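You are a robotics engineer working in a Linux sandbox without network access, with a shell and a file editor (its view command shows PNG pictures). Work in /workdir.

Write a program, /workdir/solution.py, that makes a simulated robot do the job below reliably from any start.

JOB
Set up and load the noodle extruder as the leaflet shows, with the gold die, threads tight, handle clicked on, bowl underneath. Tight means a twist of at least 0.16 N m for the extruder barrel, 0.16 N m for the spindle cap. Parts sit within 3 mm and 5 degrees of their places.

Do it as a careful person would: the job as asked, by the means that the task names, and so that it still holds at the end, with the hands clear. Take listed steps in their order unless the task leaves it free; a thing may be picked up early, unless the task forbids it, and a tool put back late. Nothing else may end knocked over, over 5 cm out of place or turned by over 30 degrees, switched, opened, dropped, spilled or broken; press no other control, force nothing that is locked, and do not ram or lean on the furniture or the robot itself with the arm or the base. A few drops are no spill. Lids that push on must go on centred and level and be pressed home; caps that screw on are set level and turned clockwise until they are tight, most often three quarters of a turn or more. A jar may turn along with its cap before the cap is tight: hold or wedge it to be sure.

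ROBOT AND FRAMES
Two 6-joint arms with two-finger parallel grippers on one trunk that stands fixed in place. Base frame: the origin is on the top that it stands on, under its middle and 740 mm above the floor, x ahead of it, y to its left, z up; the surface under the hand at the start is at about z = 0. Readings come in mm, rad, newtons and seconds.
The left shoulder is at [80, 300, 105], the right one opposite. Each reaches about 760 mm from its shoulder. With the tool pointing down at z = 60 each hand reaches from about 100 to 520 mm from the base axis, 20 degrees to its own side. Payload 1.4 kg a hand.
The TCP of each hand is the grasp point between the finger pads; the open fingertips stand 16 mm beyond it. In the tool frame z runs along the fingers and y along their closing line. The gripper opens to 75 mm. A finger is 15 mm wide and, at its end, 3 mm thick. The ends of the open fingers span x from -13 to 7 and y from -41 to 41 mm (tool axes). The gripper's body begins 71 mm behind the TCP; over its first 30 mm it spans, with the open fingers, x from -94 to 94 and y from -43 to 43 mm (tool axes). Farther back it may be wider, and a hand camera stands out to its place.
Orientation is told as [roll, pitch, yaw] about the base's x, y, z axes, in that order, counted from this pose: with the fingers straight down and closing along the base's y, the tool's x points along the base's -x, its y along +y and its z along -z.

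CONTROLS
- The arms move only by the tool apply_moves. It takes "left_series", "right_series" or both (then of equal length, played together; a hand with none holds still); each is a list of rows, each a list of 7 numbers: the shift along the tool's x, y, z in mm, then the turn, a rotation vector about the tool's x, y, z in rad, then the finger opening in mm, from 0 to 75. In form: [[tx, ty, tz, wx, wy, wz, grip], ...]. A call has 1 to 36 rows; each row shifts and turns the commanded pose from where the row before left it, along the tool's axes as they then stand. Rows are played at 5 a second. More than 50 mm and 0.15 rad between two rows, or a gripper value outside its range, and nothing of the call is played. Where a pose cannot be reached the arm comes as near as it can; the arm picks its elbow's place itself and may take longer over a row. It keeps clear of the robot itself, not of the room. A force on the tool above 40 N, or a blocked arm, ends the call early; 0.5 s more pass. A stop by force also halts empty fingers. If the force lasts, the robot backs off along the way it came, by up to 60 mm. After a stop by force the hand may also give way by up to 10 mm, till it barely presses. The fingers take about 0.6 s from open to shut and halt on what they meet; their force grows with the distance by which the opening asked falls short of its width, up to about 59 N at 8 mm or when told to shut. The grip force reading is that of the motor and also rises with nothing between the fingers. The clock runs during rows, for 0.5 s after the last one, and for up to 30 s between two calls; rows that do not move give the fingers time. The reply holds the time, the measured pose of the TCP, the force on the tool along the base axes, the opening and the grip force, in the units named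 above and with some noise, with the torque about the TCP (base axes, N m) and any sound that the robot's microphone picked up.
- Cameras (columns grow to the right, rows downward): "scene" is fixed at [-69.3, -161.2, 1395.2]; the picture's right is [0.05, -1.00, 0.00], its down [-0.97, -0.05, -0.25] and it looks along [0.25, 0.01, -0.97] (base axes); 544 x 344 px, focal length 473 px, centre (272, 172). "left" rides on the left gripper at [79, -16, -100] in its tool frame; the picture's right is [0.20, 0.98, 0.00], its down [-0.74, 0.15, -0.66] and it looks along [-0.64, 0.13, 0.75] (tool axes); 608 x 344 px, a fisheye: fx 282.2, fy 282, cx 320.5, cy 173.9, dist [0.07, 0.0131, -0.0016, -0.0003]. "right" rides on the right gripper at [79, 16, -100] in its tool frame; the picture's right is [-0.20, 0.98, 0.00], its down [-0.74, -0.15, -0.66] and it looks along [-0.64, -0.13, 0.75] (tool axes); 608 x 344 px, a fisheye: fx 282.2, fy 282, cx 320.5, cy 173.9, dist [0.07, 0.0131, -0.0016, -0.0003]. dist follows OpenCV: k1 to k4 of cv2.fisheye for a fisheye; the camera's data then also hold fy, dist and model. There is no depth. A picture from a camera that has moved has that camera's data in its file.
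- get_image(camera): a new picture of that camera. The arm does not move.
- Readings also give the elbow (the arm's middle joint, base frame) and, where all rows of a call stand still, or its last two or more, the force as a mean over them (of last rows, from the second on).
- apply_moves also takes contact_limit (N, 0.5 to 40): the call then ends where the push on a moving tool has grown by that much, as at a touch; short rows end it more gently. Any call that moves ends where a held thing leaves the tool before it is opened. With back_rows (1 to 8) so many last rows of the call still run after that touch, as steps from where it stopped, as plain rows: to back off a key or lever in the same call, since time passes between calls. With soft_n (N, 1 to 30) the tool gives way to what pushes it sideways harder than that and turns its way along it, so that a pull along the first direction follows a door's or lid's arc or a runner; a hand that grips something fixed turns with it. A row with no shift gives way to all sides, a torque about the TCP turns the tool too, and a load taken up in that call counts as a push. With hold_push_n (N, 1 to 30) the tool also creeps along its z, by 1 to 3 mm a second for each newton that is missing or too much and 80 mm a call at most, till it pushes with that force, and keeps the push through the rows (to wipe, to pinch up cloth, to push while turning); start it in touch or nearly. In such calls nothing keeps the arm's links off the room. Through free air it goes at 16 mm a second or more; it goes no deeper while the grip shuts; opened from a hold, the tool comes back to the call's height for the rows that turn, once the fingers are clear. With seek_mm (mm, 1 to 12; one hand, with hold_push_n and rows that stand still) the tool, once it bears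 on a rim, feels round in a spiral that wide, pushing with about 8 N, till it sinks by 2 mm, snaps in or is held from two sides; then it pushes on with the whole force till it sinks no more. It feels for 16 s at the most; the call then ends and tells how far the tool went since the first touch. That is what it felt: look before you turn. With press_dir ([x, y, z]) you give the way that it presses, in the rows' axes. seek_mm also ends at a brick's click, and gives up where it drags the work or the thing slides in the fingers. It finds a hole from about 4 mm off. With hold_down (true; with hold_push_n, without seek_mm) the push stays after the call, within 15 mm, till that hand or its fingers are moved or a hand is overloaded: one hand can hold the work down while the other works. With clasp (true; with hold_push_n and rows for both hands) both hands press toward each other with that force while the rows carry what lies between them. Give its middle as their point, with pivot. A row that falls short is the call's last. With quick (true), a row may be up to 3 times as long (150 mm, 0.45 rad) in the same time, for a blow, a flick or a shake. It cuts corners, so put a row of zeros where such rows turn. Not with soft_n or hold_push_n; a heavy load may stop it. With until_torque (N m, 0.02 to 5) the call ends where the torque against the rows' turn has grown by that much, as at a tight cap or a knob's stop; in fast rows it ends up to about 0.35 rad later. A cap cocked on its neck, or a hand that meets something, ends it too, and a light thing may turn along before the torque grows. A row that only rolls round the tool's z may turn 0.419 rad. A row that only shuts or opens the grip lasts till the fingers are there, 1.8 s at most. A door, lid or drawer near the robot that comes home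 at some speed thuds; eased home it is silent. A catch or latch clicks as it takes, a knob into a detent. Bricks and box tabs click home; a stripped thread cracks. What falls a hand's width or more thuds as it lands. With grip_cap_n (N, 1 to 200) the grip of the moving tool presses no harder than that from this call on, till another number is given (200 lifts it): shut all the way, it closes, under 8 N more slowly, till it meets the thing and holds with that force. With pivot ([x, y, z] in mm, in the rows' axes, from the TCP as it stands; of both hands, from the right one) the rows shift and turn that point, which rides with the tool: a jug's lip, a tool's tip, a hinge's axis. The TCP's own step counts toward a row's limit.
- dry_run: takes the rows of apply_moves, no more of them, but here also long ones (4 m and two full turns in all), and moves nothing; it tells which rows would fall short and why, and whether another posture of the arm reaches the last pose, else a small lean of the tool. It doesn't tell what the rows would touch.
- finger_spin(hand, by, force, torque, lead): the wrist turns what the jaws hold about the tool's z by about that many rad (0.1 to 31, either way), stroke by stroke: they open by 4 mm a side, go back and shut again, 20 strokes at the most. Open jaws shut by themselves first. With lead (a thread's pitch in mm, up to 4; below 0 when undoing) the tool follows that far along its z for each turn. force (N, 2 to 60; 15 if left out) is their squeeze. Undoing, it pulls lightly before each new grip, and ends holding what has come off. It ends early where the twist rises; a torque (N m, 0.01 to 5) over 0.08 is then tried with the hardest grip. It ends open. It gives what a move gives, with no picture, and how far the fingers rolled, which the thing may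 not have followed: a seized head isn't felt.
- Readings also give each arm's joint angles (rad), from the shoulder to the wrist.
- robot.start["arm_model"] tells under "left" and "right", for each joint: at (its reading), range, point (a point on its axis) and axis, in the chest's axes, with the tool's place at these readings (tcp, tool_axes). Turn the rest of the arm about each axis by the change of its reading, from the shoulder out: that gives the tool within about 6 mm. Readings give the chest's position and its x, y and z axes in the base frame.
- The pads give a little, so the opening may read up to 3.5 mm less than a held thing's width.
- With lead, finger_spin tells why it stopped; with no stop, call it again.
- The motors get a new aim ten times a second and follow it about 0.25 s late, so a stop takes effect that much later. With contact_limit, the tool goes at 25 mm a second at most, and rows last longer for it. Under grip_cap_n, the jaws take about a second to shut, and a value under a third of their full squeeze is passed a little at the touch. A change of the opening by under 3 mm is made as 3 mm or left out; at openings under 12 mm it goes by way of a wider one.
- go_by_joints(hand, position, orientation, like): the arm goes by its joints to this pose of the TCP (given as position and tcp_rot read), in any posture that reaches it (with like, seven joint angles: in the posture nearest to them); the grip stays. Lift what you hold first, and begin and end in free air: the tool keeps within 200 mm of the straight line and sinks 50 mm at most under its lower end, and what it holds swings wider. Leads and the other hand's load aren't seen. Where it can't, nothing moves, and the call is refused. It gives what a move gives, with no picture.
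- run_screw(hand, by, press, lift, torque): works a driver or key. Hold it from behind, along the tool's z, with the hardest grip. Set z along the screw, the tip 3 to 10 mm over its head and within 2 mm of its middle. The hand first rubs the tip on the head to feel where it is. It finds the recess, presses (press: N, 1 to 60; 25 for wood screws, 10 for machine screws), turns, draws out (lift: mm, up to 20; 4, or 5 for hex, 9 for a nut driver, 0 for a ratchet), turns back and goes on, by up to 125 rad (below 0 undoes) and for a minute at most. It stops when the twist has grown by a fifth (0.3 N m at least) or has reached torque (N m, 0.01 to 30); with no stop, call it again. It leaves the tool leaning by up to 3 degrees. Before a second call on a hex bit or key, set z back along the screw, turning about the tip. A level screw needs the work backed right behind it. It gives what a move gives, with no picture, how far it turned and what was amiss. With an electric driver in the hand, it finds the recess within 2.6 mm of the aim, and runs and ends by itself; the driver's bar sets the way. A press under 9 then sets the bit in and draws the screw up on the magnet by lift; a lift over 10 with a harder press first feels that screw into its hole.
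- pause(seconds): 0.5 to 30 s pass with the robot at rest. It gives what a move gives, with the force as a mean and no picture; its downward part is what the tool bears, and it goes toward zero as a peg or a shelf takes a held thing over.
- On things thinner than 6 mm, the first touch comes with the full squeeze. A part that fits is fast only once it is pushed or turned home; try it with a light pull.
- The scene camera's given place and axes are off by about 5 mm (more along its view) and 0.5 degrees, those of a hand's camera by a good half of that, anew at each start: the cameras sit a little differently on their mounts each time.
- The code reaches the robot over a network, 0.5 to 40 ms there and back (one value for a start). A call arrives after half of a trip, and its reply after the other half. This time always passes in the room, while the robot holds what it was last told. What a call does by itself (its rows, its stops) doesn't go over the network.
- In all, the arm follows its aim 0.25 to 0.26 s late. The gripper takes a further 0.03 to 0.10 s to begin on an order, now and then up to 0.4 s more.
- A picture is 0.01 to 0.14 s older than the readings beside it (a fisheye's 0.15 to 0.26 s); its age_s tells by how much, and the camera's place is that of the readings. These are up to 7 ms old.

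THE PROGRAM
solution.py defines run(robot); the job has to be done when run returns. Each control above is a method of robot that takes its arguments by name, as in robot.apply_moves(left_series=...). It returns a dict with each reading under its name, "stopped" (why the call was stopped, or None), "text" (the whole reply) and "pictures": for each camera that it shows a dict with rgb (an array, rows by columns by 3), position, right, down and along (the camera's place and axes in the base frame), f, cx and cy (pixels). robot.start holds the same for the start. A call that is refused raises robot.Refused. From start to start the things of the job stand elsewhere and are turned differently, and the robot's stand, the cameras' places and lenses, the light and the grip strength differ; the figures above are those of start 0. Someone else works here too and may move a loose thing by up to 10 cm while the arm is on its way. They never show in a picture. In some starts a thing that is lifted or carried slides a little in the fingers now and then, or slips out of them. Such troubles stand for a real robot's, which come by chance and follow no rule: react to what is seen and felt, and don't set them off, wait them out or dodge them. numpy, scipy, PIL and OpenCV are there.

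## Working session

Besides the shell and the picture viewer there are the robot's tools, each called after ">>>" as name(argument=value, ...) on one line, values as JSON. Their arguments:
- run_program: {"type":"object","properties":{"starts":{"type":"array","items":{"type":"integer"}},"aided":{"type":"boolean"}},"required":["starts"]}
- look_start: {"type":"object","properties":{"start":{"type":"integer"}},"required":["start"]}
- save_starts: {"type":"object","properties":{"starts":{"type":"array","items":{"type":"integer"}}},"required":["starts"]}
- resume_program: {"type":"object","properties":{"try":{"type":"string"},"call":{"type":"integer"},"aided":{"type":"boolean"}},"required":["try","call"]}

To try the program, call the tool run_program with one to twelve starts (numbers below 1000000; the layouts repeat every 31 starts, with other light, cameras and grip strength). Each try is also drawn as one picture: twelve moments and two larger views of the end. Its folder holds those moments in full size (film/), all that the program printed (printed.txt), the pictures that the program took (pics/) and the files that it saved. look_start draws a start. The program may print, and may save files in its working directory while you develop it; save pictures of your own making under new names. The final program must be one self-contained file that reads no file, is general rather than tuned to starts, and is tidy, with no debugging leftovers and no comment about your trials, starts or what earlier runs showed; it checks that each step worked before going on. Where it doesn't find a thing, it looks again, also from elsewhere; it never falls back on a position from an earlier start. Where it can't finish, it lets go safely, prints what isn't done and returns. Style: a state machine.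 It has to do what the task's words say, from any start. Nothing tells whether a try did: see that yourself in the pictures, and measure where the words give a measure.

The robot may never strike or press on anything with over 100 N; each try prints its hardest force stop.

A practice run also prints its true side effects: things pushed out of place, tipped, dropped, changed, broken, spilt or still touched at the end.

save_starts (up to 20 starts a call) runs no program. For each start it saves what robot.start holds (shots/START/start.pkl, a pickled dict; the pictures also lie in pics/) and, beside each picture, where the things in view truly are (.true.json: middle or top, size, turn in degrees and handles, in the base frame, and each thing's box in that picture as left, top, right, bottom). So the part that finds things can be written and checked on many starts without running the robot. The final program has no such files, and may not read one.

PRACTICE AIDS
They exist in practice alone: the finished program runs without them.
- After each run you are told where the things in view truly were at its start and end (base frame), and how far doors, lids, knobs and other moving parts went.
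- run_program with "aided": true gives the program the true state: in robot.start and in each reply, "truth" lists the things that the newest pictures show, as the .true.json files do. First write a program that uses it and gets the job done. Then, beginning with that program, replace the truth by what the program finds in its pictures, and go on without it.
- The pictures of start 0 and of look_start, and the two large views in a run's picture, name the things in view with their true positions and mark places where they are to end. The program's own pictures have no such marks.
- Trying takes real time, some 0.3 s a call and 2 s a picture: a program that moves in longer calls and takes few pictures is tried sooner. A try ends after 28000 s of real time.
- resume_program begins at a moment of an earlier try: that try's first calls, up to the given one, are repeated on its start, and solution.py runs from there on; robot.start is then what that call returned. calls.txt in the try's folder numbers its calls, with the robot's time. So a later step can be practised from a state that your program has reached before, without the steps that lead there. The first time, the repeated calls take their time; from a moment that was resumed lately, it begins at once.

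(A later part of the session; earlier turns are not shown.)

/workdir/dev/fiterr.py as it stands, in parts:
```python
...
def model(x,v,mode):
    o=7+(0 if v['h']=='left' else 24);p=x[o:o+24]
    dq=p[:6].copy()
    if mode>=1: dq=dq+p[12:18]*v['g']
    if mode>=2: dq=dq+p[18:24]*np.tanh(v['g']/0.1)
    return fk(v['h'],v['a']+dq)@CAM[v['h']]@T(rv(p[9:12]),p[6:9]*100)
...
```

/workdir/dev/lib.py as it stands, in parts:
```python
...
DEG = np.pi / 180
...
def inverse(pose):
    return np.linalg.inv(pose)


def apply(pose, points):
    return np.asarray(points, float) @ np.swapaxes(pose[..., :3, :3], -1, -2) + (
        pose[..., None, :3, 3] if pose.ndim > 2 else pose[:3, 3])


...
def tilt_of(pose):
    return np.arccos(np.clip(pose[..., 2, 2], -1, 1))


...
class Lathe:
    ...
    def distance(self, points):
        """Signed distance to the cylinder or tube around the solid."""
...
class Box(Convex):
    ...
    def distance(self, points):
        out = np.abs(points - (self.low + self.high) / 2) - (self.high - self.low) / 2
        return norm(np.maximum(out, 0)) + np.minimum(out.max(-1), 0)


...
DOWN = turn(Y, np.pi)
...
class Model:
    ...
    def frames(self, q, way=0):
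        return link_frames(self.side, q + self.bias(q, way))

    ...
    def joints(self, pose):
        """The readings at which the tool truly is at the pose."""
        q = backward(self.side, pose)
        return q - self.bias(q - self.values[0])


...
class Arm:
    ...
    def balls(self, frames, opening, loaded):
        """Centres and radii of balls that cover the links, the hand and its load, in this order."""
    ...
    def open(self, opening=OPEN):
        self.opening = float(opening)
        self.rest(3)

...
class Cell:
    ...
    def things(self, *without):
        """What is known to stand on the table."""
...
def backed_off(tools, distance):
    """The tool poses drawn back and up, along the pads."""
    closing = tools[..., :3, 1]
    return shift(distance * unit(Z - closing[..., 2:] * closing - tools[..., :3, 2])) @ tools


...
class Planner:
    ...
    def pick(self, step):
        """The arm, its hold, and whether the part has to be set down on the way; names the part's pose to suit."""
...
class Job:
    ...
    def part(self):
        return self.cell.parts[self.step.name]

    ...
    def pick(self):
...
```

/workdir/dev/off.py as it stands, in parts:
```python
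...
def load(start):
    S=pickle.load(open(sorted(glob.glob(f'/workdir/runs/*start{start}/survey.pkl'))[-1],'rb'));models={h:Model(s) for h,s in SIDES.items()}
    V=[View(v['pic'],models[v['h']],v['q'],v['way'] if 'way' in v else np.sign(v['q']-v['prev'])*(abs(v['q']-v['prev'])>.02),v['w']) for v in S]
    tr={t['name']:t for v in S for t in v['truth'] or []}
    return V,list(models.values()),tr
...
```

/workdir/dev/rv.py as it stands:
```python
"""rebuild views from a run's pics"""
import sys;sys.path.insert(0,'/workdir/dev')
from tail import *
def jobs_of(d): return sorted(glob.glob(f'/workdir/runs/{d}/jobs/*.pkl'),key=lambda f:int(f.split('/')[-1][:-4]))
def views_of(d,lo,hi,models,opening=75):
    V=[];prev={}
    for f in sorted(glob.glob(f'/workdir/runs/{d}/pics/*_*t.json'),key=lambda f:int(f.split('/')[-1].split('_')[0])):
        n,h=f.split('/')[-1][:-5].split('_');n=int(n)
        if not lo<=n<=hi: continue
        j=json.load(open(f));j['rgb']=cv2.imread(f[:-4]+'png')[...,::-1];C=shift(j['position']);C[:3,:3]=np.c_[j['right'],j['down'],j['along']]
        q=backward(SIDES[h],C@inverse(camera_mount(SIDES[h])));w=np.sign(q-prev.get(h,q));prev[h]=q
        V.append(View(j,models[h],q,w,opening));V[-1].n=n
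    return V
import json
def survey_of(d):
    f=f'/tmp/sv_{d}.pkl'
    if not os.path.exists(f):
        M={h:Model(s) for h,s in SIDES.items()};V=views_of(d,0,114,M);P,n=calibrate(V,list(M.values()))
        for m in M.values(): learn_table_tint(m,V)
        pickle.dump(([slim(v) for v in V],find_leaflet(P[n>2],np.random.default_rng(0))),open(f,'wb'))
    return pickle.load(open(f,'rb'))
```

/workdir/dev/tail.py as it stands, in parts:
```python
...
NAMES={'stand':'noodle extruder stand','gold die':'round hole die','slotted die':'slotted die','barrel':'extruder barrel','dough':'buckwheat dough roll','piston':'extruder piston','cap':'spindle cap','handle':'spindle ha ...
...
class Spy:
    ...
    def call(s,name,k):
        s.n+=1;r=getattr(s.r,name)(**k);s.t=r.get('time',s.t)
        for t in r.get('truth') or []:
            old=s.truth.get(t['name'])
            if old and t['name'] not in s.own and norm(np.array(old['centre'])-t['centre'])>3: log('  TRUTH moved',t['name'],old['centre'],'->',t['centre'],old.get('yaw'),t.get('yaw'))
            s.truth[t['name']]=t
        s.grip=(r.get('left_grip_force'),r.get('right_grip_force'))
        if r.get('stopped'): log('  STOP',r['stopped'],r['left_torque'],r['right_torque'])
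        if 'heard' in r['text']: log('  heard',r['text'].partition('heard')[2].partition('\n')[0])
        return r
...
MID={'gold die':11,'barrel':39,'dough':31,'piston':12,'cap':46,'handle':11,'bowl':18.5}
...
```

```bash
cd /workdir; sort -k2 -n /tmp/mem.log | tail -1; cat > dev/log.sh <<'EOF'
#!/bin/bash
# log.sh RUN : compact log
grep -vE "fit#|settled|push|twist|CLOSE|shut|lower|plan|identify|heard|STOP stopped in row [0-9]* \((left|right) hand\): the torque" /workdir/runs/$1/out.txt | sed -E 's/^(-?[0-9.]+ )+//' | cut -c1-130 | awk '/==/{printf "%s%s:%s ", $1,substr($3,1,3),substr($4,1,3);next}{print "\n" $0}' | grep -v '^$'
EOF
for s in 62 63 64 65 66 67 68 69; do echo "--- $s"; dev/log.sh 040_start$s; done
```

```text
18:04:03 3649 33
--- 62
[0]SUR:gol [117]PIC:gol 
PICK: the gold die is not where it was
[125]REC:gol [126]FIN:gol [142]PIC:gol [161]CAR:gol [175]SEA:gol [195]CHE:gol [201]PIC:bar [216]CAR:bar [230]SEA:bar [259]CHE:bar [265]SCR:bar [332]CHE:bar [339]PIC:dou [354]CAR:dou [369]SEA:dou [399]CHE:dou [405]PIC:pis 
PICK: the fingers did not close on the piston
[417]REC:pis [420]PIC:pis 
PICK: the piston is not where it was
[424]REC:pis [425]FIN:pis [440]PIC:pis [453]CAR:pis [469]SEA:pis 
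[492]   RUB [ 2.5  0.1 15.7]
[501]CHE:pis [507]PIC:cap [521]CAR:cap [536]SEA:cap [563]CHE:cap [570]SCR:cap [641]CHE:cap [648]PIC:han [670]SET:han [687]PIC:han [700]CAR:han [716]SEA:han 
[754]   RUB [-1.9 -1.8  7.3]
SEAT: the handle does not go in
[758]REC:han [760]CAR:han [775]SEA:han 
[805]   RUB [-2.4 -2.9  7.3]
SEAT: the handle does not go in
[809]REC:han [811]CAR:han [825]SEA:han 
[846]   RUB [ 1.5 -0.3 18. ]
[857]CHE:han [864]PIC:bow 
PICK: the fingers did not close on the bowl
[884]REC:bow [887]PIC:bow 
PICK: the bowl lies differently
[891]REC:bow [892]PIC:bow [906]CAR:bow [925]SEA:bow [951]CHE:bow [966]FIN:t=1 
[969] END [] t=1957 real=2818
--- 63
[0]SUR:gol [117]PIC:gol 
[132]   TRUTH moved extruder barrel [295.0, 400.0, 36.0] -> [279.0, 404.0, 36.0] 90.0 159.0
[132]   TRUTH moved spindle cap [236.0, 290.0, 37.0] -> [165.0, 212.0, 27.0] -142.0 63.0
[133]   TRUTH moved spindle cap [165.0, 212.0, 27.0] -> [127.0, 57.0, 27.0] 63.0 107.0
[134]   TRUTH moved spindle cap [127.0, 57.0, 27.0] -> [129.0, 46.0, 27.0] 107.0 104.0
[135]CAR:gol [150]SEA:gol [176]CHE:gol [183]PIC:bar 
PICK: the barrel lies differently
[189]REC:bar [190]PIC:bar [204]CAR:bar [221]SEA:bar 
[243]   RUB [ 0.7  0.6 10.7]
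[252]CHE:bar [259]SCR:bar [333]CHE:bar [340]PIC:dou [355]CAR:dou [374]SEA:dou [414]CHE:dou [421]PIC:pis [445]CAR:pis 
CARRY: the right hand is held back
[468]REC:pis [469]CAR:pis 
CARRY: the right hand is held back
[495]REC:pis [496]CAR:pis 
CARRY: the right hand is held back
[517]REC:pis [518]CAR:pis 
CARRY: the right hand is held back
[539]REC:pis [540]CAR:pis 
CARRY: the right hand is held back
[561]REC:pis [562]CAR:pis 
CARRY: the right hand is held back
[583]REC:pis [584]CAR:pis 
[584] END ['piston', 'cap', 'handle', 'bowl'] t=1134 real=1653
--- 64
[0]SUR:gol [117]PIC:gol 
[127]   TRUTH moved extruder barrel [320.0, 172.0, 36.0] -> [304.0, 177.0, 36.0] 79.0 154.0
[130]CAR:gol [147]SEA:gol [173]CHE:gol [180]PIC:bar 
PICK: the barrel lies differently
[186]REC:bar [187]PIC:bar [200]CAR:bar [220]SEA:bar 
[245]   RUB [ 0.6  0.9 12.3]
[249]CHE:bar [257]SCR:bar [333]CHE:bar [340]PIC:dou [355]CAR:dou [370]SEA:dou [402]CHE:dou [409]PIC:pis [425]CAR:pis [440]SEA:pis [469]CHE:pis [475]PIC:cap [490]CAR:cap [506]SEA:cap [531]CHE:cap [538]SCR:cap [611]CHE:cap [618]PIC:han [632]SET:han [648]PIC:han [661]CAR:han [675]SEA:han 
[701]   RUB [ 1.7  0.5 17.6]
[711]CHE:han [717]PIC:bow [732]CAR:bow [751]SEA:bow [774]CHE:bow [780]FIN:t=1 
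[783] END [] t=1592 real=2287
--- 65
[0]SUR:gol [117]PIC:gol [134]CAR:gol [148]SEA:gol 
[180]   RUB [-0.  -0.3  8.9]
SEAT: the gold die does not go in
[188]REC:gol [190]CAR:gol [204]SEA:gol 
[239]   RUB [-0.2 -1.   8.9]
SEAT: the gold die does not go in
[247]REC:gol [249]CAR:gol [265]SEA:gol [289]CHE:gol [296]PIC:bar [315]CAR:bar [329]SEA:bar [353]CHE:bar [362]SCR:bar [433]CHE:bar [440]PIC:dou [456]CAR:dou [470]SEA:dou [494]CHE:dou [501]PIC:pis 
PICK: the piston cannot be made out in the fingers
[516]REC:pis [517]CAR:pis 
CARRY: the piston cannot be made out in the fingers
[530]REC:pis [531]CAR:pis 
CARRY: the piston cannot be made out in the fingers
[543]REC:pis [544]CAR:pis 
CARRY: the piston cannot be made out in the fingers
[556]REC:pis [557]CAR:pis 
CARRY: the piston cannot be made out in the fingers
[569]REC:pis [570]CAR:pis 
CARRY: the piston cannot be made out in the fingers
[583]REC:pis [584]CAR:pis 
[584] END ['piston', 'cap', 'handle', 'bowl'] t=1157 real=1693
--- 66
[0]SUR:gol [117]PIC:gol 
[130]   STOP stopped in row 7 (left hand): the held thing left the tool; the commanded pose is now the measured one [0.04, 0.01, 0
PICK: stopped in row 7 (left hand): the held thing left the tool; the commanded pose is now the measured one
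[131]REC:gol [132]FIN:gol [146]PIC:gol [159]CAR:gol [175]SEA:gol [202]CHE:gol [209]PIC:bar [225]CAR:bar [239]SEA:bar [263]CHE:bar [270]SCR:bar [344]CHE:bar [352]PIC:dou [371]CAR:dou [386]SEA:dou [416]CHE:dou [422]PIC:pis 
PICK: the piston is not where it was
[431]REC:pis [432]FIN:pis [446]PIC:pis [462]CAR:pis [478]SEA:pis [508]CHE:pis [515]PIC:cap [530]CAR:cap [546]SEA:cap [577]CHE:cap [583]SCR:cap [658]CHE:cap [665]PIC:han [682]SET:han [699]PIC:han [712]CAR:han [727]SEA:han 
[758]   RUB [ 0.4 -0.4  7.3]
SEAT: the handle does not go in
[762]REC:han [764]CAR:han [780]SEA:han [822]CHE:han [830]PIC:bow [846]CAR:bow [867]SEA:bow [880]CHE:bow [888]FIN:t=1 
[891] END [] t=1870 real=2679
--- 67
[0]SUR:gol [117]PIC:gol 
PICK: the gold die is not where it was
[122]REC:gol [123]FIN:gol 
[124]   no viewpoint right
[134]   TRUTH moved exhaust screen [190.0, 590.0, -323.0] -> [190.0, 510.0, -323.0] -90.0 -90.0
[135]   TRUTH moved exhaust screen [190.0, 510.0, -323.0] -> [190.0, 590.0, -323.0] -90.0 -90.0
[135]   TRUTH moved exhaust screen [190.0, 590.0, -323.0] -> [190.0, 510.0, -323.0] -90.0 -90.0
[136]   TRUTH moved exhaust screen [190.0, 510.0, -323.0] -> [190.0, 590.0, -323.0] -90.0 -90.0
[136]   TRUTH moved exhaust screen [190.0, 590.0, -323.0] -> [190.0, 510.0, -323.0] -90.0 -90.0
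[137]   TRUTH moved exhaust screen [190.0, 510.0, -323.0] -> [190.0, 590.0, -323.0] -90.0 -90.0
[137]   TRUTH moved exhaust screen [190.0, 590.0, -323.0] -> [190.0, 510.0, -323.0] -90.0 -90.0
[137]PIC:gol 
[138]   TRUTH moved exhaust screen [190.0, 510.0, -323.0] -> [190.0, 590.0, -323.0] -90.0 -90.0
[138]   TRUTH moved exhaust screen [190.0, 590.0, -323.0] -> [190.0, 510.0, -323.0] -90.0 -90.0
[151]CAR:gol [166]SEA:gol [187]CHE:gol [193]PIC:bar 
[198]   TRUTH moved exhaust screen [190.0, 510.0, -323.0] -> [190.0, 590.0, -323.0] -90.0 -90.0
[199]   TRUTH moved exhaust screen [190.0, 590.0, -323.0] -> [190.0, 510.0, -323.0] -90.0 -90.0
[199]   TRUTH moved exhaust screen [190.0, 510.0, -323.0] -> [190.0, 590.0, -323.0] -90.0 -90.0
[200]   TRUTH moved exhaust screen [190.0, 590.0, -323.0] -> [190.0, 510.0, -323.0] -90.0 -90.0
[200]   TRUTH moved exhaust screen [190.0, 510.0, -323.0] -> [190.0, 590.0, -323.0] -90.0 -90.0
[201]   TRUTH moved exhaust screen [190.0, 590.0, -323.0] -> [190.0, 510.0, -323.0] -90.0 -90.0
[201]   TRUTH moved exhaust screen [190.0, 510.0, -323.0] -> [190.0, 590.0, -323.0] -90.0 -90.0
[202]   TRUTH moved exhaust screen [190.0, 590.0, -323.0] -> [190.0, 510.0, -323.0] -90.0 -90.0
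[202]   TRUTH moved exhaust screen [190.0, 510.0, -323.0] -> [190.0, 590.0, -323.0] -90.0 -90.0
[203]   TRUTH moved exhaust screen [190.0, 590.0, -323.0] -> [190.0, 510.0, -323.0] -90.0 -90.0
[203]   TRUTH moved exhaust screen [190.0, 510.0, -323.0] -> [190.0, 590.0, -323.0] -90.0 -90.0
[204]   TRUTH moved exhaust screen [190.0, 590.0, -323.0] -> [190.0, 510.0, -323.0] -90.0 -90.0
[204]   TRUTH moved exhaust screen [190.0, 510.0, -323.0] -> [190.0, 590.0, -323.0] -90.0 -90.0
[205]   TRUTH moved exhaust screen [190.0, 590.0, -323.0] -> [190.0, 510.0, -323.0] -90.0 -90.0
[205]   TRUTH moved exhaust screen [190.0, 510.0, -323.0] -> [190.0, 590.0, -323.0] -90.0 -90.0
[206]   TRUTH moved exhaust screen [190.0, 590.0, -323.0] -> [190.0, 510.0, -323.0] -90.0 -90.0
[206]   TRUTH moved exhaust screen [190.0, 510.0, -323.0] -> [190.0, 590.0, -323.0] -90.0 -90.0
[207]   TRUTH moved exhaust screen [190.0, 590.0, -323.0] -> [190.0, 510.0, -323.0] -90.0 -90.0
[207]   TRUTH moved exhaust screen [190.0, 510.0, -323.0] -> [190.0, 590.0, -323.0] -90.0 -90.0
[208]   TRUTH moved exhaust screen [190.0, 590.0, -323.0] -> [190.0, 510.0, -323.0] -90.0 -90.0
[208]   TRUTH moved exhaust screen [190.0, 510.0, -323.0] -> [190.0, 590.0, -323.0] -90.0 -90.0
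[209]   TRUTH moved exhaust screen [190.0, 590.0, -323.0] -> [190.0, 510.0, -323.0] -90.0 -90.0
[209]   TRUTH moved exhaust screen [190.0, 510.0, -323.0] -> [190.0, 590.0, -323.0] -90.0 -90.0
[209]CAR:bar [227]SEA:bar 
[246]   RUB [ 3.4 -0.3 12.3]
[249]CHE:bar [255]SCR:bar [322]CHE:bar 
[325]   no viewpoint right
[325]   no viewpoint right
[325]   no viewpoint right
[325]PIC:dou 
[329]   TRUTH moved battery cell [190.0, -63.0, -324.0] -> [190.0, -7.0, -324.0] -90.0 -90.0
[330]   TRUTH moved battery cell [190.0, -7.0, -324.0] -> [190.0, -63.0, -324.0] -90.0 -90.0
[330]   TRUTH moved battery cell [190.0, -63.0, -324.0] -> [190.0, -7.0, -324.0] -90.0 -90.0
[331]   TRUTH moved battery cell [190.0, -7.0, -324.0] -> [190.0, -63.0, -324.0] -90.0 -90.0
[331]   TRUTH moved battery cell [190.0, -63.0, -324.0] -> [190.0, -7.0, -324.0] -90.0 -90.0
[332]   TRUTH moved battery cell [190.0, -7.0, -324.0] -> [190.0, -63.0, -324.0] -90.0 -90.0
[332]   TRUTH moved battery cell [190.0, -63.0, -324.0] -> [190.0, -7.0, -324.0] -90.0 -90.0
[333]   TRUTH moved battery cell [190.0, -7.0, -324.0] -> [190.0, -63.0, -324.0] -90.0 -90.0
[333]   TRUTH moved battery cell [190.0, -63.0, -324.0] -> [190.0, -7.0, -324.0] -90.0 -90.0
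[334]   TRUTH moved battery cell [190.0, -7.0, -324.0] -> [190.0, -63.0, -324.0] -90.0 -90.0
[334]   TRUTH moved battery cell [190.0, -63.0, -324.0] -> [190.0, -7.0, -324.0] -90.0 -90.0
[335]   TRUTH moved battery cell [190.0, -7.0, -324.0] -> [190.0, -63.0, -324.0] -90.0 -90.0
[335]   TRUTH moved battery cell [190.0, -63.0, -324.0] -> [190.0, -7.0, -324.0] -90.0 -90.0
[336]   TRUTH moved battery cell [190.0, -7.0, -324.0] -> [190.0, -63.0, -324.0] -90.0 -90.0
[336]   TRUTH moved battery cell [190.0, -63.0, -324.0] -> [190.0, -7.0, -324.0] -90.0 -90.0
[337]   TRUTH moved battery cell [190.0, -7.0, -324.0] -> [190.0, -63.0, -324.0] -90.0 -90.0
[337]   TRUTH moved battery cell [190.0, -63.0, -324.0] -> [190.0, -7.0, -324.0] -90.0 -90.0
[338]   TRUTH moved battery cell [190.0, -7.0, -324.0] -> [190.0, -63.0, -324.0] -90.0 -90.0
[338]   TRUTH moved battery cell [190.0, -63.0, -324.0] -> [190.0, -7.0, -324.0] -90.0 -90.0
[339]   TRUTH moved battery cell [190.0, -7.0, -324.0] -> [190.0, -63.0, -324.0] -90.0 -90.0
[339]   TRUTH moved battery cell [190.0, -63.0, -324.0] -> [190.0, -7.0, -324.0] -90.0 -90.0
[340]   TRUTH moved battery cell [190.0, -7.0, -324.0] -> [190.0, -63.0, -324.0] -90.0 -90.0
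[340]   TRUTH moved battery cell [190.0, -63.0, -324.0] -> [190.0, -7.0, -324.0] -90.0 -90.0
[341]   TRUTH moved battery cell [190.0, -7.0, -324.0] -> [190.0, -63.0, -324.0] -90.0 -90.0
[341]   TRUTH moved battery cell [190.0, -63.0, -324.0] -> [190.0, -7.0, -324.0] -90.0 -90.0
[342]   TRUTH moved battery cell [190.0, -7.0, -324.0] -> [190.0, -63.0, -324.0] -90.0 -90.0
[342]   TRUTH moved battery cell [190.0, -63.0, -324.0] -> [190.0, -7.0, -324.0] -90.0 -90.0
[342]CAR:dou 
[342]   no viewpoint left
[343]   TRUTH moved battery cell [190.0, -7.0, -324.0] -> [190.0, -63.0, -324.0] -90.0 -90.0
[343]   TRUTH moved battery cell [190.0, -63.0, -324.0] -> [190.0, -7.0, -324.0] -90.0 -90.0
[344]   TRUTH moved battery cell [190.0, -7.0, -324.0] -> [190.0, -63.0, -324.0] -90.0 -90.0
[344]   TRUTH moved battery cell [190.0, -63.0, -324.0] -> [190.0, -7.0, -324.0] -90.0 -90.0
[345]   TRUTH moved battery cell [190.0, -7.0, -324.0] -> [190.0, -63.0, -324.0] -90.0 -90.0
[345]   TRUTH moved battery cell [190.0, -63.0, -324.0] -> [190.0, -7.0, -324.0] -90.0 -90.0
[356]SEA:dou 
[358]   no viewpoint left
[358]   no viewpoint left
[385]CHE:dou [392]PIC:pis 
[400]   TRUTH moved battery cell [190.0, -7.0, -324.0] -> [190.0, -63.0, -324.0] -90.0 -90.0
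[401]   TRUTH moved battery cell [190.0, -63.0, -324.0] -> [190.0, -7.0, -324.0] -90.0 -90.0
[401]   TRUTH moved battery cell [190.0, -7.0, -324.0] -> [190.0, -63.0, -324.0] -90.0 -90.0
[402]   TRUTH moved battery cell [190.0, -63.0, -324.0] -> [190.0, -7.0, -324.0] -90.0 -90.0
[402]   TRUTH moved battery cell [190.0, -7.0, -324.0] -> [190.0, -63.0, -324.0] -90.0 -90.0
[403]   TRUTH moved battery cell [190.0, -63.0, -324.0] -> [190.0, -7.0, -324.0] -90.0 -90.0
[403]   TRUTH moved battery cell [190.0, -7.0, -324.0] -> [190.0, -63.0, -324.0] -90.0 -90.0
[404]   TRUTH moved battery cell [190.0, -63.0, -324.0] -> [190.0, -7.0, -324.0] -90.0 -90.0
[404]   TRUTH moved battery cell [190.0, -7.0, -324.0] -> [190.0, -63.0, -324.0] -90.0 -90.0
[405]   TRUTH moved battery cell [190.0, -63.0, -324.0] -> [190.0, -7.0, -324.0] -90.0 -90.0
[405]   TRUTH moved battery cell [190.0, -7.0, -324.0] -> [190.0, -63.0, -324.0] -90.0 -90.0
PICK: the fingers did not close on the piston
[405]REC:pis 
[406]   TRUTH moved battery cell [190.0, -63.0, -324.0] -> [190.0, -7.0, -324.0] -90.0 -90.0
[406]   TRUTH moved battery cell [190.0, -7.0, -324.0] -> [190.0, -63.0, -324.0] -90.0 -90.0
[407]   TRUTH moved battery cell [190.0, -63.0, -324.0] -> [190.0, -7.0, -324.0] -90.0 -90.0
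[407]   TRUTH moved battery cell [190.0, -7.0, -324.0] -> [190.0, -63.0, -324.0] -90.0 -90.0
[408]   TRUTH moved battery cell [190.0, -63.0, -324.0] -> [190.0, -7.0, -324.0] -90.0 -90.0
[408]   TRUTH moved battery cell [190.0, -7.0, -324.0] -> [190.0, -63.0, -324.0] -90.0 -90.0
[408]PIC:pis 
[409]   TRUTH moved battery cell [190.0, -63.0, -324.0] -> [190.0, -7.0, -324.0] -90.0 -90.0
[409]   TRUTH moved battery cell [190.0, -7.0, -324.0] -> [190.0, -63.0, -324.0] -90.0 -90.0
[410]   TRUTH moved battery cell [190.0, -63.0, -324.0] -> [190.0, -7.0, -324.0] -90.0 -90.0
[410]   TRUTH moved battery cell [190.0, -7.0, -324.0] -> [190.0, -63.0, -324.0] -90.0 -90.0
[411]   TRUTH moved battery cell [190.0, -63.0, -324.0] -> [190.0, -7.0, -324.0] -90.0 -90.0
[411]   TRUTH moved battery cell [190.0, -7.0, -324.0] -> [190.0, -63.0, -324.0] -90.0 -90.0
[412]   TRUTH moved battery cell [190.0, -63.0, -324.0] -> [190.0, -7.0, -324.0] -90.0 -90.0
[412]   TRUTH moved battery cell [190.0, -7.0, -324.0] -> [190.0, -63.0, -324.0] -90.0 -90.0
PICK: the piston is not where it was
[412]REC:pis 
[413]   TRUTH moved battery cell [190.0, -63.0, -324.0] -> [190.0, -7.0, -324.0] -90.0 -90.0
[413]   TRUTH moved battery cell [190.0, -7.0, -324.0] -> [190.0, -63.0, -324.0] -90.0 -90.0
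[413]FIN:pis 
[426]   TRUTH moved battery cell [190.0, -63.0, -324.0] -> [190.0, -7.0, -324.0] -90.0 -90.0
[426]   TRUTH moved battery cell [190.0, -7.0, -324.0] -> [190.0, -63.0, -324.0] -90.0 -90.0
[427]   TRUTH moved battery cell [190.0, -63.0, -324.0] -> [190.0, -7.0, -324.0] -90.0 -90.0
[427]   TRUTH moved battery cell [190.0, -7.0, -324.0] -> [190.0, -63.0, -324.0] -90.0 -90.0
[428]   TRUTH moved battery cell [190.0, -63.0, -324.0] -> [190.0, -7.0, -324.0] -90.0 -90.0
[428]   TRUTH moved battery cell [190.0, -7.0, -324.0] -> [190.0, -63.0, -324.0] -90.0 -90.0
[428]PIC:pis 
[429]   TRUTH moved battery cell [190.0, -63.0, -324.0] -> [190.0, -7.0, -324.0] -90.0 -90.0
[429]   TRUTH moved battery cell [190.0, -7.0, -324.0] -> [190.0, -63.0, -324.0] -90.0 -90.0
[430]   TRUTH moved battery cell [190.0, -63.0, -324.0] -> [190.0, -7.0, -324.0] -90.0 -90.0
[430]   TRUTH moved battery cell [190.0, -7.0, -324.0] -> [190.0, -63.0, -324.0] -90.0 -90.0
[431]   TRUTH moved battery cell [190.0, -63.0, -324.0] -> [190.0, -7.0, -324.0] -90.0 -90.0
[431]   TRUTH moved battery cell [190.0, -7.0, -324.0] -> [190.0, -63.0, -324.0] -90.0 -90.0
[435]   TRUTH moved battery cell [190.0, -63.0, -324.0] -> [190.0, -7.0, -324.0] -90.0 -90.0
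PICK: the fingers did not close on the piston
[442]REC:pis [445]PIC:pis 
PICK: the fingers did not close on the piston
[455]REC:pis [458]PIC:pis [473]CAR:pis 
[473]   no viewpoint right
[490]SEA:pis [516]CHE:pis [523]PIC:cap 
[531]   TRUTH moved exhaust screen [190.0, 590.0, -323.0] -> [190.0, 510.0, -323.0] -90.0 -90.0
[539]CAR:cap [554]SEA:cap [579]CHE:cap [586]SCR:cap [663]CHE:cap [670]PIC:han 
[674]   TRUTH moved battery cell [190.0, -7.0, -324.0] -> [190.0, -63.0, -324.0] -90.0 -90.0
[674]   TRUTH moved battery cell [190.0, -63.0, -324.0] -> [190.0, -7.0, -324.0] -90.0 -90.0
[675]   TRUTH moved battery cell [190.0, -7.0, -324.0] -> [190.0, -63.0, -324.0] -90.0 -90.0
[675]   TRUTH moved battery cell [190.0, -63.0, -324.0] -> [190.0, -7.0, -324.0] -90.0 -90.0
[676]   TRUTH moved battery cell [190.0, -7.0, -324.0] -> [190.0, -63.0, -324.0] -90.0 -90.0
[676]   TRUTH moved battery cell [190.0, -63.0, -324.0] -> [190.0, -7.0, -324.0] -90.0 -90.0
[677]   TRUTH moved battery cell [190.0, -7.0, -324.0] -> [190.0, -63.0, -324.0] -90.0 -90.0
[677]   TRUTH moved battery cell [190.0, -63.0, -324.0] -> [190.0, -7.0, -324.0] -90.0 -90.0
[678]   TRUTH moved battery cell [190.0, -7.0, -324.0] -> [190.0, -63.0, -324.0] -90.0 -90.0
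[678]   TRUTH moved battery cell [190.0, -63.0, -324.0] -> [190.0, -7.0, -324.0] -90.0 -90.0
[679]   TRUTH moved battery cell [190.0, -7.0, -324.0] -> [190.0, -63.0, -324.0] -90.0 -90.0
[679]   TRUTH moved battery cell [190.0, -63.0, -324.0] -> [190.0, -7.0, -324.0] -90.0 -90.0
[680]   TRUTH moved battery cell [190.0, -7.0, -324.0] -> [190.0, -63.0, -324.0] -90.0 -90.0
[680]   TRUTH moved battery cell [190.0, -63.0, -324.0] -> [190.0, -7.0, -324.0] -90.0 -90.0
[681]   TRUTH moved battery cell [190.0, -7.0, -324.0] -> [190.0, -63.0, -324.0] -90.0 -90.0
[681]   TRUTH moved battery cell [190.0, -63.0, -324.0] -> [190.0, -7.0, -324.0] -90.0 -90.0
[682]   TRUTH moved battery cell [190.0, -7.0, -324.0] -> [190.0, -63.0, -324.0] -90.0 -90.0
[682]   TRUTH moved battery cell [190.0, -63.0, -324.0] -> [190.0, -7.0, -324.0] -90.0 -90.0
[683]   TRUTH moved battery cell [190.0, -7.0, -324.0] -> [190.0, -63.0, -324.0] -90.0 -90.0
[683]   TRUTH moved battery cell [190.0, -63.0, -324.0] -> [190.0, -7.0, -324.0] -90.0 -90.0
[684]   TRUTH moved battery cell [190.0, -7.0, -324.0] -> [190.0, -63.0, -324.0] -90.0 -90.0
[684]   TRUTH moved battery cell [190.0, -63.0, -324.0] -> [190.0, -7.0, -324.0] -90.0 -90.0
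[685]   TRUTH moved battery cell [190.0, -7.0, -324.0] -> [190.0, -63.0, -324.0] -90.0 -90.0
[685]   TRUTH moved battery cell [190.0, -63.0, -324.0] -> [190.0, -7.0, -324.0] -90.0 -90.0
[686]   TRUTH moved battery cell [190.0, -7.0, -324.0] -> [190.0, -63.0, -324.0] -90.0 -90.0
[686]   TRUTH moved battery cell [190.0, -63.0, -324.0] -> [190.0, -7.0, -324.0] -90.0 -90.0
[687]   TRUTH moved battery cell [190.0, -7.0, -324.0] -> [190.0, -63.0, -324.0] -90.0 -90.0
[687]   TRUTH moved battery cell [190.0, -63.0, -324.0] -> [190.0, -7.0, -324.0] -90.0 -90.0
[687]CAR:han 
[688]   TRUTH moved battery cell [190.0, -7.0, -324.0] -> [190.0, -63.0, -324.0] -90.0 -90.0
[688]   TRUTH moved battery cell [190.0, -63.0, -324.0] -> [190.0, -7.0, -324.0] -90.0 -90.0
[689]   TRUTH moved battery cell [190.0, -7.0, -324.0] -> [190.0, -63.0, -324.0] -90.0 -90.0
[689]   TRUTH moved battery cell [190.0, -63.0, -324.0] -> [190.0, -7.0, -324.0] -90.0 -90.0
[690]   TRUTH moved battery cell [190.0, -7.0, -324.0] -> [190.0, -63.0, -324.0] -90.0 -90.0
[690]   TRUTH moved battery cell [190.0, -63.0, -324.0] -> [190.0, -7.0, -324.0] -90.0 -90.0
[691]   TRUTH moved battery cell [190.0, -7.0, -324.0] -> [190.0, -63.0, -324.0] -90.0 -90.0
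[691]   TRUTH moved battery cell [190.0, -63.0, -324.0] -> [190.0, -7.0, -324.0] -90.0 -90.0
CARRY: no free way for the left arm
[691]REC:han 
[692]   TRUTH moved battery cell [190.0, -7.0, -324.0] -> [190.0, -63.0, -324.0] -90.0 -90.0
[692]   TRUTH moved battery cell [190.0, -63.0, -324.0] -> [190.0, -7.0, -324.0] -90.0 -90.0
[692]CAR:han 
[693]   TRUTH moved battery cell [190.0, -7.0, -324.0] -> [190.0, -63.0, -324.0] -90.0 -90.0
[693]   TRUTH moved battery cell [190.0, -63.0, -324.0] -> [190.0, -7.0, -324.0] -90.0 -90.0
[694]   TRUTH moved battery cell [190.0, -7.0, -324.0] -> [190.0, -63.0, -324.0] -90.0 -90.0
[694]   TRUTH moved battery cell [190.0, -63.0, -324.0] -> [190.0, -7.0, -324.0] -90.0 -90.0
[695]   TRUTH moved battery cell [190.0, -7.0, -324.0] -> [190.0, -63.0, -324.0] -90.0 -90.0
[695]   TRUTH moved battery cell [190.0, -63.0, -324.0] -> [190.0, -7.0, -324.0] -90.0 -90.0
[696]   TRUTH moved battery cell [190.0, -7.0, -324.0] -> [190.0, -63.0, -324.0] -90.0 -90.0
[696]   TRUTH moved battery cell [190.0, -63.0, -324.0] -> [190.0, -7.0, -324.0] -90.0 -90.0
[708]SEA:han [742]CHE:han [749]PIC:bow [765]CAR:bow [790]SEA:bow [812]CHE:bow [828]FIN:t=1 
[831] END [] t=1822 real=2587
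--- 68
[0]SUR:gol [117]PIC:gol 
[129]   TRUTH moved spindle cap [213.0, 376.0, 37.0] -> [212.0, 373.0, 37.0] 167.0 -108.0
[130]   TRUTH moved spindle cap [212.0, 373.0, 37.0] -> [210.0, 367.0, 37.0] -108.0 -108.0
[133]CAR:gol [148]SEA:gol [174]CHE:gol [180]PIC:bar [195]CAR:bar [211]SEA:bar [234]CHE:bar [241]SCR:bar [307]CHE:bar [314]PIC:dou [331]CAR:dou [350]SEA:dou [375]CHE:dou [382]PIC:pis [399]CAR:pis [418]SEA:pis [439]CHE:pis [446]PIC:cap [462]CAR:cap [478]SEA:cap [507]CHE:cap [514]SCR:cap [587]CHE:cap [593]PIC:han [609]CAR:han [623]SEA:han [664]CHE:han [671]PIC:bow [686]CAR:bow [705]SEA:bow [724]CHE:bow [730]FIN:t=1 
[733] END [] t=1568 real=2302
--- 69
[0]SUR:gol [117]PIC:gol [131]CAR:gol [145]SEA:gol [170]CHE:gol [176]PIC:bar [191]SET:bar [208]PIC:bar [222]CAR:bar [237]SEA:bar 
[272]   RUB [-1.6  3.8  6.1]
SEAT: the barrel does not go in
[280]REC:bar [282]CAR:bar [298]SEA:bar [330]CHE:bar [337]SCR:bar [416]CHE:bar [422]PIC:dou [439]CAR:dou [456]SEA:dou [495]CHE:dou [502]PIC:pis [518]CAR:pis [535]SEA:pis 
[571]   RUB [-3.7 -6.2  7.3]
[577]CHE:pis [583]PIC:cap [599]CAR:cap [614]SEA:cap [644]CHE:cap [651]SCR:cap [716]CHE:cap [723]PIC:han [739]SET:han [757]PIC:han [774]CAR:han [790]SEA:han [832]CHE:han [838]PIC:bow [855]CAR:bow [855]SET:bow [874]PIC:bow 
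PICK: the bowl is not where it was
[878]REC:bow [879]FIN:bow [896]PIC:bow [911]CAR:bow [911]SET:bow [928]PIC:bow [941]CAR:bow [941]SET:bow [959]PIC:bow [978]CAR:bow [978]SET:bow [995]PIC:bow [1011]CAR:bow [1011]SET:bow [1028]PIC:bow 
[1028] END ['bowl'] t=1977 real=2830
```

```bash
cd /workdir; sed -i "s/if old and t\['name'\] not in s.own and/if old and t['centre'][2]>0 and t['name'] not in s.own and/" dev/tail.py; sed -i 's/grep -vE "fit#/grep -vE "battery|exhaust|fit#/' dev/log.sh; for s in 63 64 68; do sed -n '/^\[11[0-9]\]/,/CARRY/p' runs/040_start$s/out.txt | cut -c1-330; done; cat > dev/t35.py <<'EOF'
from rv import *
# gaps by ball at the planned grasp
for d,n in zip(sys.argv[1::2],sys.argv[2::2]):
    job,state,n,tr=pickle.load(open(f'/workdir/runs/{d}/jobs/{n}.pkl','rb'));c=job.cell;st=job.step
    arm,hold,rel=job.planner.pick(st);P=job.part.pose
    print(d,arm.name,'lean',tilt_of(hold@DOWN)/DEG,'tilt',tilt_of(P)/DEG)
    for dd in (65,45,25,12,0):
        T=backed_off(P@hold,dd);C,R=arm.balls(arm.model.frames(arm.model.joints(T)),st.opening,False)
        o=[]
        for t in c.things(job.part):
            g=t.distance(C)-R
            if g.min()<25: o.append((t.name,round(g.min(),1),apply(inverse(T),C[g.argmin()]).round().tolist()))
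        print(' ',dd,o)
    for k,p in c.parts.items():
        if p.pose is not None and k in MID: print('  ',k,(apply(p.pose,MID[k]*Z)).round(),tr[NAMES[k]]['centre'],round(tilt_of(p.pose)/DEG),tr[NAMES[k]]['tilt'])
EOF
cd dev; python3 t35.py 040_start63 117 040_start64 117 040_start68 117
```

```text
[114]   identify {'stand': [279.0, 150.0, 9.0]}
[114]   identify {'bowl': [264.0, -239.0, 30.0], 'handle': [272.0, -143.0, 18.0], 'gold die': [371.0, 479.0, 14.0], 'slotted die': [278.0, 575.0, 23.0], 'barrel': [294.0, 398.0, 36.0], 'dough': [262.0, -78.0, 40.0], 'piston': [93.0, -134.0, 10.0], 'cap': [217.0, 315.0, 38.0]}
[117]   fit#1 n2 stand 0.74 d[-0.7 -1.5 -0.3] r0.1
[117] == PICK gold die t=295 real=483 cpu=64
[117]   plan left lean 35 relay False
[121]   fit#2 n2 gold die 0.65 d[-0.1 -1.7  2.8] r2.0
[124]   fit#3 n2 gold die 0.68 d[-0.5  1.9 -0.4] r1.0
[130]   settled [-0.9  0.1  0.2]
[132]   TRUTH moved extruder barrel [295.0, 400.0, 36.0] -> [279.0, 404.0, 36.0] 90.0 159.0
[132]   TRUTH moved spindle cap [236.0, 290.0, 37.0] -> [165.0, 212.0, 27.0] -142.0 63.0
[132]   shut left 44.0 (20.5, 0.0)
[133]   TRUTH moved spindle cap [165.0, 212.0, 27.0] -> [127.0, 57.0, 27.0] 63.0 107.0
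[134]   TRUTH moved spindle cap [127.0, 57.0, 27.0] -> [129.0, 46.0, 27.0] 107.0 104.0
[135]   fit#4 n1 gold die 0.70 d[ 0.9  0.8 -1.5] r1.4
[135] == CARRY gold die t=322 real=513 cpu=65
[114]   identify {'stand': [316.0, -4.0, 6.0]}
[114]   identify {'bowl': [291.0, -410.0, 27.0], 'handle': [301.0, -315.0, 18.0], 'gold die': [371.0, 351.0, 14.0], 'slotted die': [316.0, 409.0, 22.0], 'barrel': [344.0, 152.0, 34.0], 'dough': [260.0, -211.0, 39.0], 'piston': [365.0, -139.0, 11.0], 'cap': [413.0, 239.0, 25.0]}
[117]   fit#1 n2 stand 0.70 d[0.2 0.1 0.5] r0.2
[117] == PICK gold die t=294 real=481 cpu=66
[117]   plan left lean 35 relay False
[121]   fit#2 n2 gold die 0.56 d[-1.1  0.2  2.3] r1.3
[124]   fit#3 n2 gold die 0.64 d[0.  0.4 1.5] r1.7
[125]   settled [-1.1 -0.4 -0.5]
[127]   TRUTH moved extruder barrel [320.0, 172.0, 36.0] -> [304.0, 177.0, 36.0] 79.0 154.0
[127]   shut left 44.0 (22.6, 0.0)
[130]   fit#4 n1 gold die 0.68 d[-0.6  0.2  1. ] r1.6
[130] == CARRY gold die t=315 real=506 cpu=67
[114]   identify {'stand': [275.0, 50.0, 8.0]}
[114]   identify {'bowl': [292.0, -339.0, 26.0], 'handle': [300.0, -244.0, 16.0], 'gold die': [258.0, 279.0, 19.0], 'slotted die': [333.0, 484.0, 24.0], 'barrel': [410.0, 213.0, 26.0], 'dough': [321.0, -102.0, 37.0], 'piston': [226.0, -152.0, 13.0], 'cap': [237.0, 368.0, 39.0]}
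[117]   fit#1 n2 stand 0.78 d[-0.8 -2.   1. ] r0.2
[117] == PICK gold die t=293 real=488 cpu=66
[117]   plan left lean 35 relay False
[122]   fit#2 n2 gold die 0.58 d[-1.2  1.4 -0.9] r2.8
[125]   fit#3 n2 gold die 0.61 d[ 0.4 -0.8  0.9] r0.9
[128]   settled [ 0.2 -0.5  0.3]
[129]   TRUTH moved spindle cap [213.0, 376.0, 37.0] -> [212.0, 373.0, 37.0] 167.0 -108.0
[130]   TRUTH moved spindle cap [212.0, 373.0, 37.0] -> [210.0, 367.0, 37.0] -108.0 -108.0
[130]   shut left 43.7 (24.4, 0.2)
[133]   fit#4 n1 gold die 0.73 d[-2.1 -1.3  0.8] r2.6
[133] == CARRY gold die t=318 real=516 cpu=67
040_start63 left lean 35.00000000000002 tilt 15.68677017342736
  65 []
  45 []
  25 []
  12 []
  0 []
   bowl [ 264. -239.   24.] [269.0, -240.0, 26.0] 1 0
   handle [ 272. -143.   17.] [276.0, -144.0, 19.0] 2 0
   gold die [371. 479.  14.] [373.0, 482.0, 15.0] 16 12
   barrel [294. 398.  36.] [295.0, 400.0, 36.0] 94 95
   dough [262. -78.  40.] [266.0, -79.0, 39.0] 1 0
   piston [  93. -134.   15.] [97.0, -136.0, 12.0] 1 0
   cap [236. 290.  38.] [237.0, 292.0, 37.0] 90 90
040_start64 left lean 35.00000000000002 tilt 0.4886965767012154
  65 []
  45 []
  25 []
  12 []
  0 []
   bowl [ 291. -410.   21.] [295.0, -397.0, 26.0] 0 0
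   handle [ 301. -315.   17.] [300.0, -301.0, 19.0] 1 0
   gold die [371. 351.  14.] [336.0, 371.0, 19.0] 0 0
   barrel [344. 152.  34.] [320.0, 172.0, 36.0] 96 95
   dough [ 260. -211.   39.] [255.0, -199.0, 39.0] 1 0
   piston [ 365. -138.   16.] [356.0, -120.0, 18.0] 17 17
   cap [420. 271.  25.] [389.0, 294.0, 29.0] 90 90
040_start68 left lean 35.00000000000002 tilt 4.7175164471657975
  65 []
  45 []
  25 []
  12 []
  0 [('cap', np.float64(21.6), [-20.0, 39.0, -8.0])]
   bowl [ 291. -339.   21.] [301.0, -344.0, 26.0] 1 0
   handle [ 300. -244.   15.] [309.0, -248.0, 19.0] 2 0
   gold die [258. 279.  19.] [265.0, 277.0, 19.0] 5 0
   barrel [410. 213.  26.] [417.0, 211.0, 28.0] 95 95
   dough [ 321. -102.   37.] [330.0, -106.0, 39.0] 1 0
   piston [ 225. -152.   18.] [234.0, -157.0, 17.0] 15 16
   cap [206. 378.  39.] [213.0, 376.0, 37.0] 89 90
```

```bash
cd /workdir; f(){ sed -n "/^\[$2\] ==/,/^\[$3\] ==/p" runs/040_start$1/out.txt | grep -vE "battery|exhaust" | cut -c1-170; echo; }; f 63 421 469; f 65 501 517; f 62 405 453;  f 67 392 473
```

```text
[421] == PICK piston t=880 real=1273 cpu=101
[421]   plan right lean 45 relay False
[427]   fit#56 n2 piston 0.75 d[-1.4  1.2  0.9] r0.6
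[430]   fit#57 n2 piston 0.80 d[0.4 1.1 0.2] r0.4
[440]   settled [-0.6  1.7  2.5]
[442]   shut right 14.9 (0.1, 16.2)
[445]   fit#58 n1 piston 0.53 d[-1.1 -0.5  0.7] r1.2
[445]   fit#59 n20 piston 0.53 d[-2.   0.   0.6] r7.1
[445]   fit#60 n10 piston 0.52 d[-4.  -1.8  0.6] r12.8
[445] == CARRY piston t=923 real=1322 cpu=104
[448]   fit#61 n2 stand 0.68 d[-0.3 -5.3 -1.7] r1.0
[458]   fit#62 n1 piston 0.53 d[0.1 0.9 0.1] r1.5
[458]   fit#63 n20 piston 0.54 d[0.7 1.4 0. ] r6.0
[458]   fit#64 n10 piston 0.52 d[-0.3 -1.8 -0.6] r10.2
[458]   fit#65 n1 stand 0.69 d[2.4 2.1 2.7] r0.1 piston 0.63 d[-0.  -0.  -0.1] r2.6
[458]   CLOSE#66 piston c [ -7.1 -16.3 222. ] tilt 2.6 true c [ -6.8 -17.1 220.5] tilt 3 eyes [130 -58 250] [-210   77  295] [-125 -157  237]
CARRY: the right hand is held back
[468] == RECOVER piston t=975 real=1396 cpu=109
[469] == CARRY piston t=976 real=1398 cpu=109

[501] == PICK piston t=973 real=1413 cpu=111
[501]   plan right lean 35 relay False
[507]   fit#66 n2 piston 0.82 d[ 0.4 -0.2  0.2] r0.3
[510]   fit#67 n2 piston 0.81 d[-0.1  0.1 -0.7] r0.2
[511]   settled [ 0.4 -1.   0. ]
[513]   shut right 14.2 (0.0, 16.9)
[516]   fit#68 n1 piston 0.29 d[-1.3  3.1 -0.8] r7.9
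[516]   fit#69 n20 piston 0.32 d[-5.   3.7  3.3] r25.4
[516]   fit#70 n10 piston 0.32 d[-3.4  5.8 -0.1] r10.5
PICK: the piston cannot be made out in the fingers
[516] == RECOVER piston t=1006 real=1448 cpu=114
[517] == CARRY piston t=1009 real=1451 cpu=114

[405] == PICK piston t=893 real=1314 cpu=117
[405]   plan right lean 45 relay False
[411]   fit#60 n2 piston 0.73 d[0.3 0.  0.1] r0.6
[414]   fit#61 n2 piston 0.70 d[ 0.1  0.1 -0.1] r0.3
[415]   settled [ 1.1 -0.3  0.1]
[417]   shut right 0.0 (0.0, 0.1)
PICK: the fingers did not close on the piston
[417] == RECOVER piston t=922 real=1344 cpu=118
[420] == PICK piston t=927 real=1350 cpu=118
[420]   plan right lean 35 relay False
[424]   fit#62 n2 piston 0.34 d[-6.2 13.9 -2.3] r4.6
PICK: the piston is not where it was
[424] == RECOVER piston t=932 real=1355 cpu=118
[425] == FIND piston t=933 real=1356 cpu=118
[440]   identify {'piston': [342.0, -154.0, 10.0]}
[440] == PICK piston t=978 real=1400 cpu=126
[440]   plan right lean 45 relay False
[444]   fit#63 n2 piston 0.78 d[-0.7  0.7  0.4] r0.2
[447]   fit#64 n2 piston 0.70 d[ 0.9 -1.3  0.1] r0.1
[448]   settled [0.  0.4 0.8]
[450]   shut right 15.0 (0.2, 15.8)
[453]   fit#65 n1 piston 0.55 d[-0.4  0.5  1.9] r0.9
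[453]   fit#66 n20 piston 0.54 d[0.6 0.5 1.8] r8.2
[453]   fit#67 n10 piston 0.54 d[-0.5 -2.   1.6] r10.6
[453] == CARRY piston t=1002 real=1427 cpu=128

[392] == PICK piston t=852 real=1270 cpu=105
[392]   plan left lean 45 relay False
[399]   fit#56 n2 piston 0.67 d[-1.6  0.3 -0.6] r1.1
[402]   fit#57 n2 piston 0.59 d[ 0.9 -0.  -0.3] r0.6
[403]   settled [-0.5 -0.6 -0.3]
[405]   shut left 0.0 (0.1, 0.0)
PICK: the fingers did not close on the piston
[405] == RECOVER piston t=890 real=1307 cpu=106
[408] == PICK piston t=894 real=1313 cpu=106
[408]   plan left lean 45 relay False
[412]   fit#58 n2 piston 0.19 d[11.1 -0.   3.1] r2.4
PICK: the piston is not where it was
[412] == RECOVER piston t=898 real=1318 cpu=107
[413] == FIND piston t=900 real=1319 cpu=107
[428]   identify {'piston': [352.0, 38.0, 13.0]}
[428] == PICK piston t=948 real=1371 cpu=115
[428]   plan left lean 45 relay False
[434]   fit#59 n2 piston 0.69 d[0.3 1.3 0.7] r0.2
[437]   fit#60 n2 piston 0.65 d[0.  0.4 0.2] r0.5
[440]   settled [ 0.1 -0.1 -0.3]
[442]   shut left 42.1 (17.2, 0.0)
PICK: the fingers did not close on the piston
[442] == RECOVER piston t=973 real=1393 cpu=115
[445] == PICK piston t=978 real=1398 cpu=115
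[445]   plan left lean 45 relay False
[449]   fit#61 n2 piston 0.69 d[0.2 0.9 0.5] r0.3
[452]   fit#62 n2 piston 0.66 d[-0.7  0.2 -0.8] r0.2
[453]   settled [-0.5 -0.7  0.2]
[455]   shut left 42.1 (18.2, 0.0)
PICK: the fingers did not close on the piston
[455] == RECOVER piston t=989 real=1410 cpu=116
[458] == PICK piston t=994 real=1414 cpu=116
[458]   plan left lean 45 relay False
[462]   fit#63 n2 piston 0.66 d[1.5 0.4 0.5] r0.8
[465]   fit#64 n2 piston 0.66 d[-0.4 -0.1  0.3] r0.5
[468]   settled [ 0.4  1.  -0. ]
[470]   shut left 15.0 (19.5, 0.0)
[473]   fit#65 n1 piston 0.45 d[-2.3  0.1 -1.7] r1.1
[473]   fit#66 n20 piston 0.39 d[-1.4  1.3 -1.4] r7.0
[473]   fit#67 n10 piston 0.37 d[-5.6  0.2  0.2] r6.7
[473] == CARRY piston t=1011 real=1433 cpu=118
```

```bash
cd /workdir; cat dev/sf.py; python3 dev/sf.py 040_start65 66 67 68 69 71; cp view/a.png view/b.png; python3 dev/sf.py 040_start67 65 60 57; python3 -c "
import cv2,numpy as np
a,b=cv2.imread('view/b.png'),cv2.imread('view/a.png');w=max(a.shape[1],b.shape[1]);p=lambda x:np.pad(x,((0,0),(0,w-x.shape[1]),(0,0)));cv2.imwrite('view/a.png',np.vstack([p(a),p(b)]))"
```

```text
"""show fits: sf.py rundir n[,m] ..."""
import sys,os;sys.path.insert(0,'/workdir/dev')
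from off import *
def get(d,n): return pickle.load(open(glob.glob(f'/workdir/runs/{d}/fits/{n}.pkl')[0],'rb'))
def draw(v,parts,blockers=(),z=1.3,crop=False):
    im=cv2.resize(v.rgb[...,::-1],None,fx=z,fy=z,interpolation=cv2.INTER_CUBIC)
    for p,c in zip(parts,[(255,0,255),(0,0,255),(255,0,0)]):
        U=visible_edges(v,p,[b for b in blockers if b.name!=p.name],5)[1]
        for u in (U+.5)*z-.5: cv2.circle(im,(int(u[0]*8),int(u[1]*8)),8,c,-1,cv2.LINE_AA,3)
    return im[::-1,::-1]
if __name__=='__main__':
    rows=[];Z_=float(os.environ.get('Z',1));C=3 if Z_<=1 else 2
    for a in sys.argv[2:]:
        P,V,B=get(sys.argv[1],a)
        r=[draw(v,P,list(B)+P,Z_) for v in V]
        rows+=r
    while len(rows)%C: rows.append(rows[0]*0)
    cv2.imwrite('/workdir/view/a.png',np.vstack([np.hstack(rows[i:i+C]) for i in range(0,len(rows),C)]))
```

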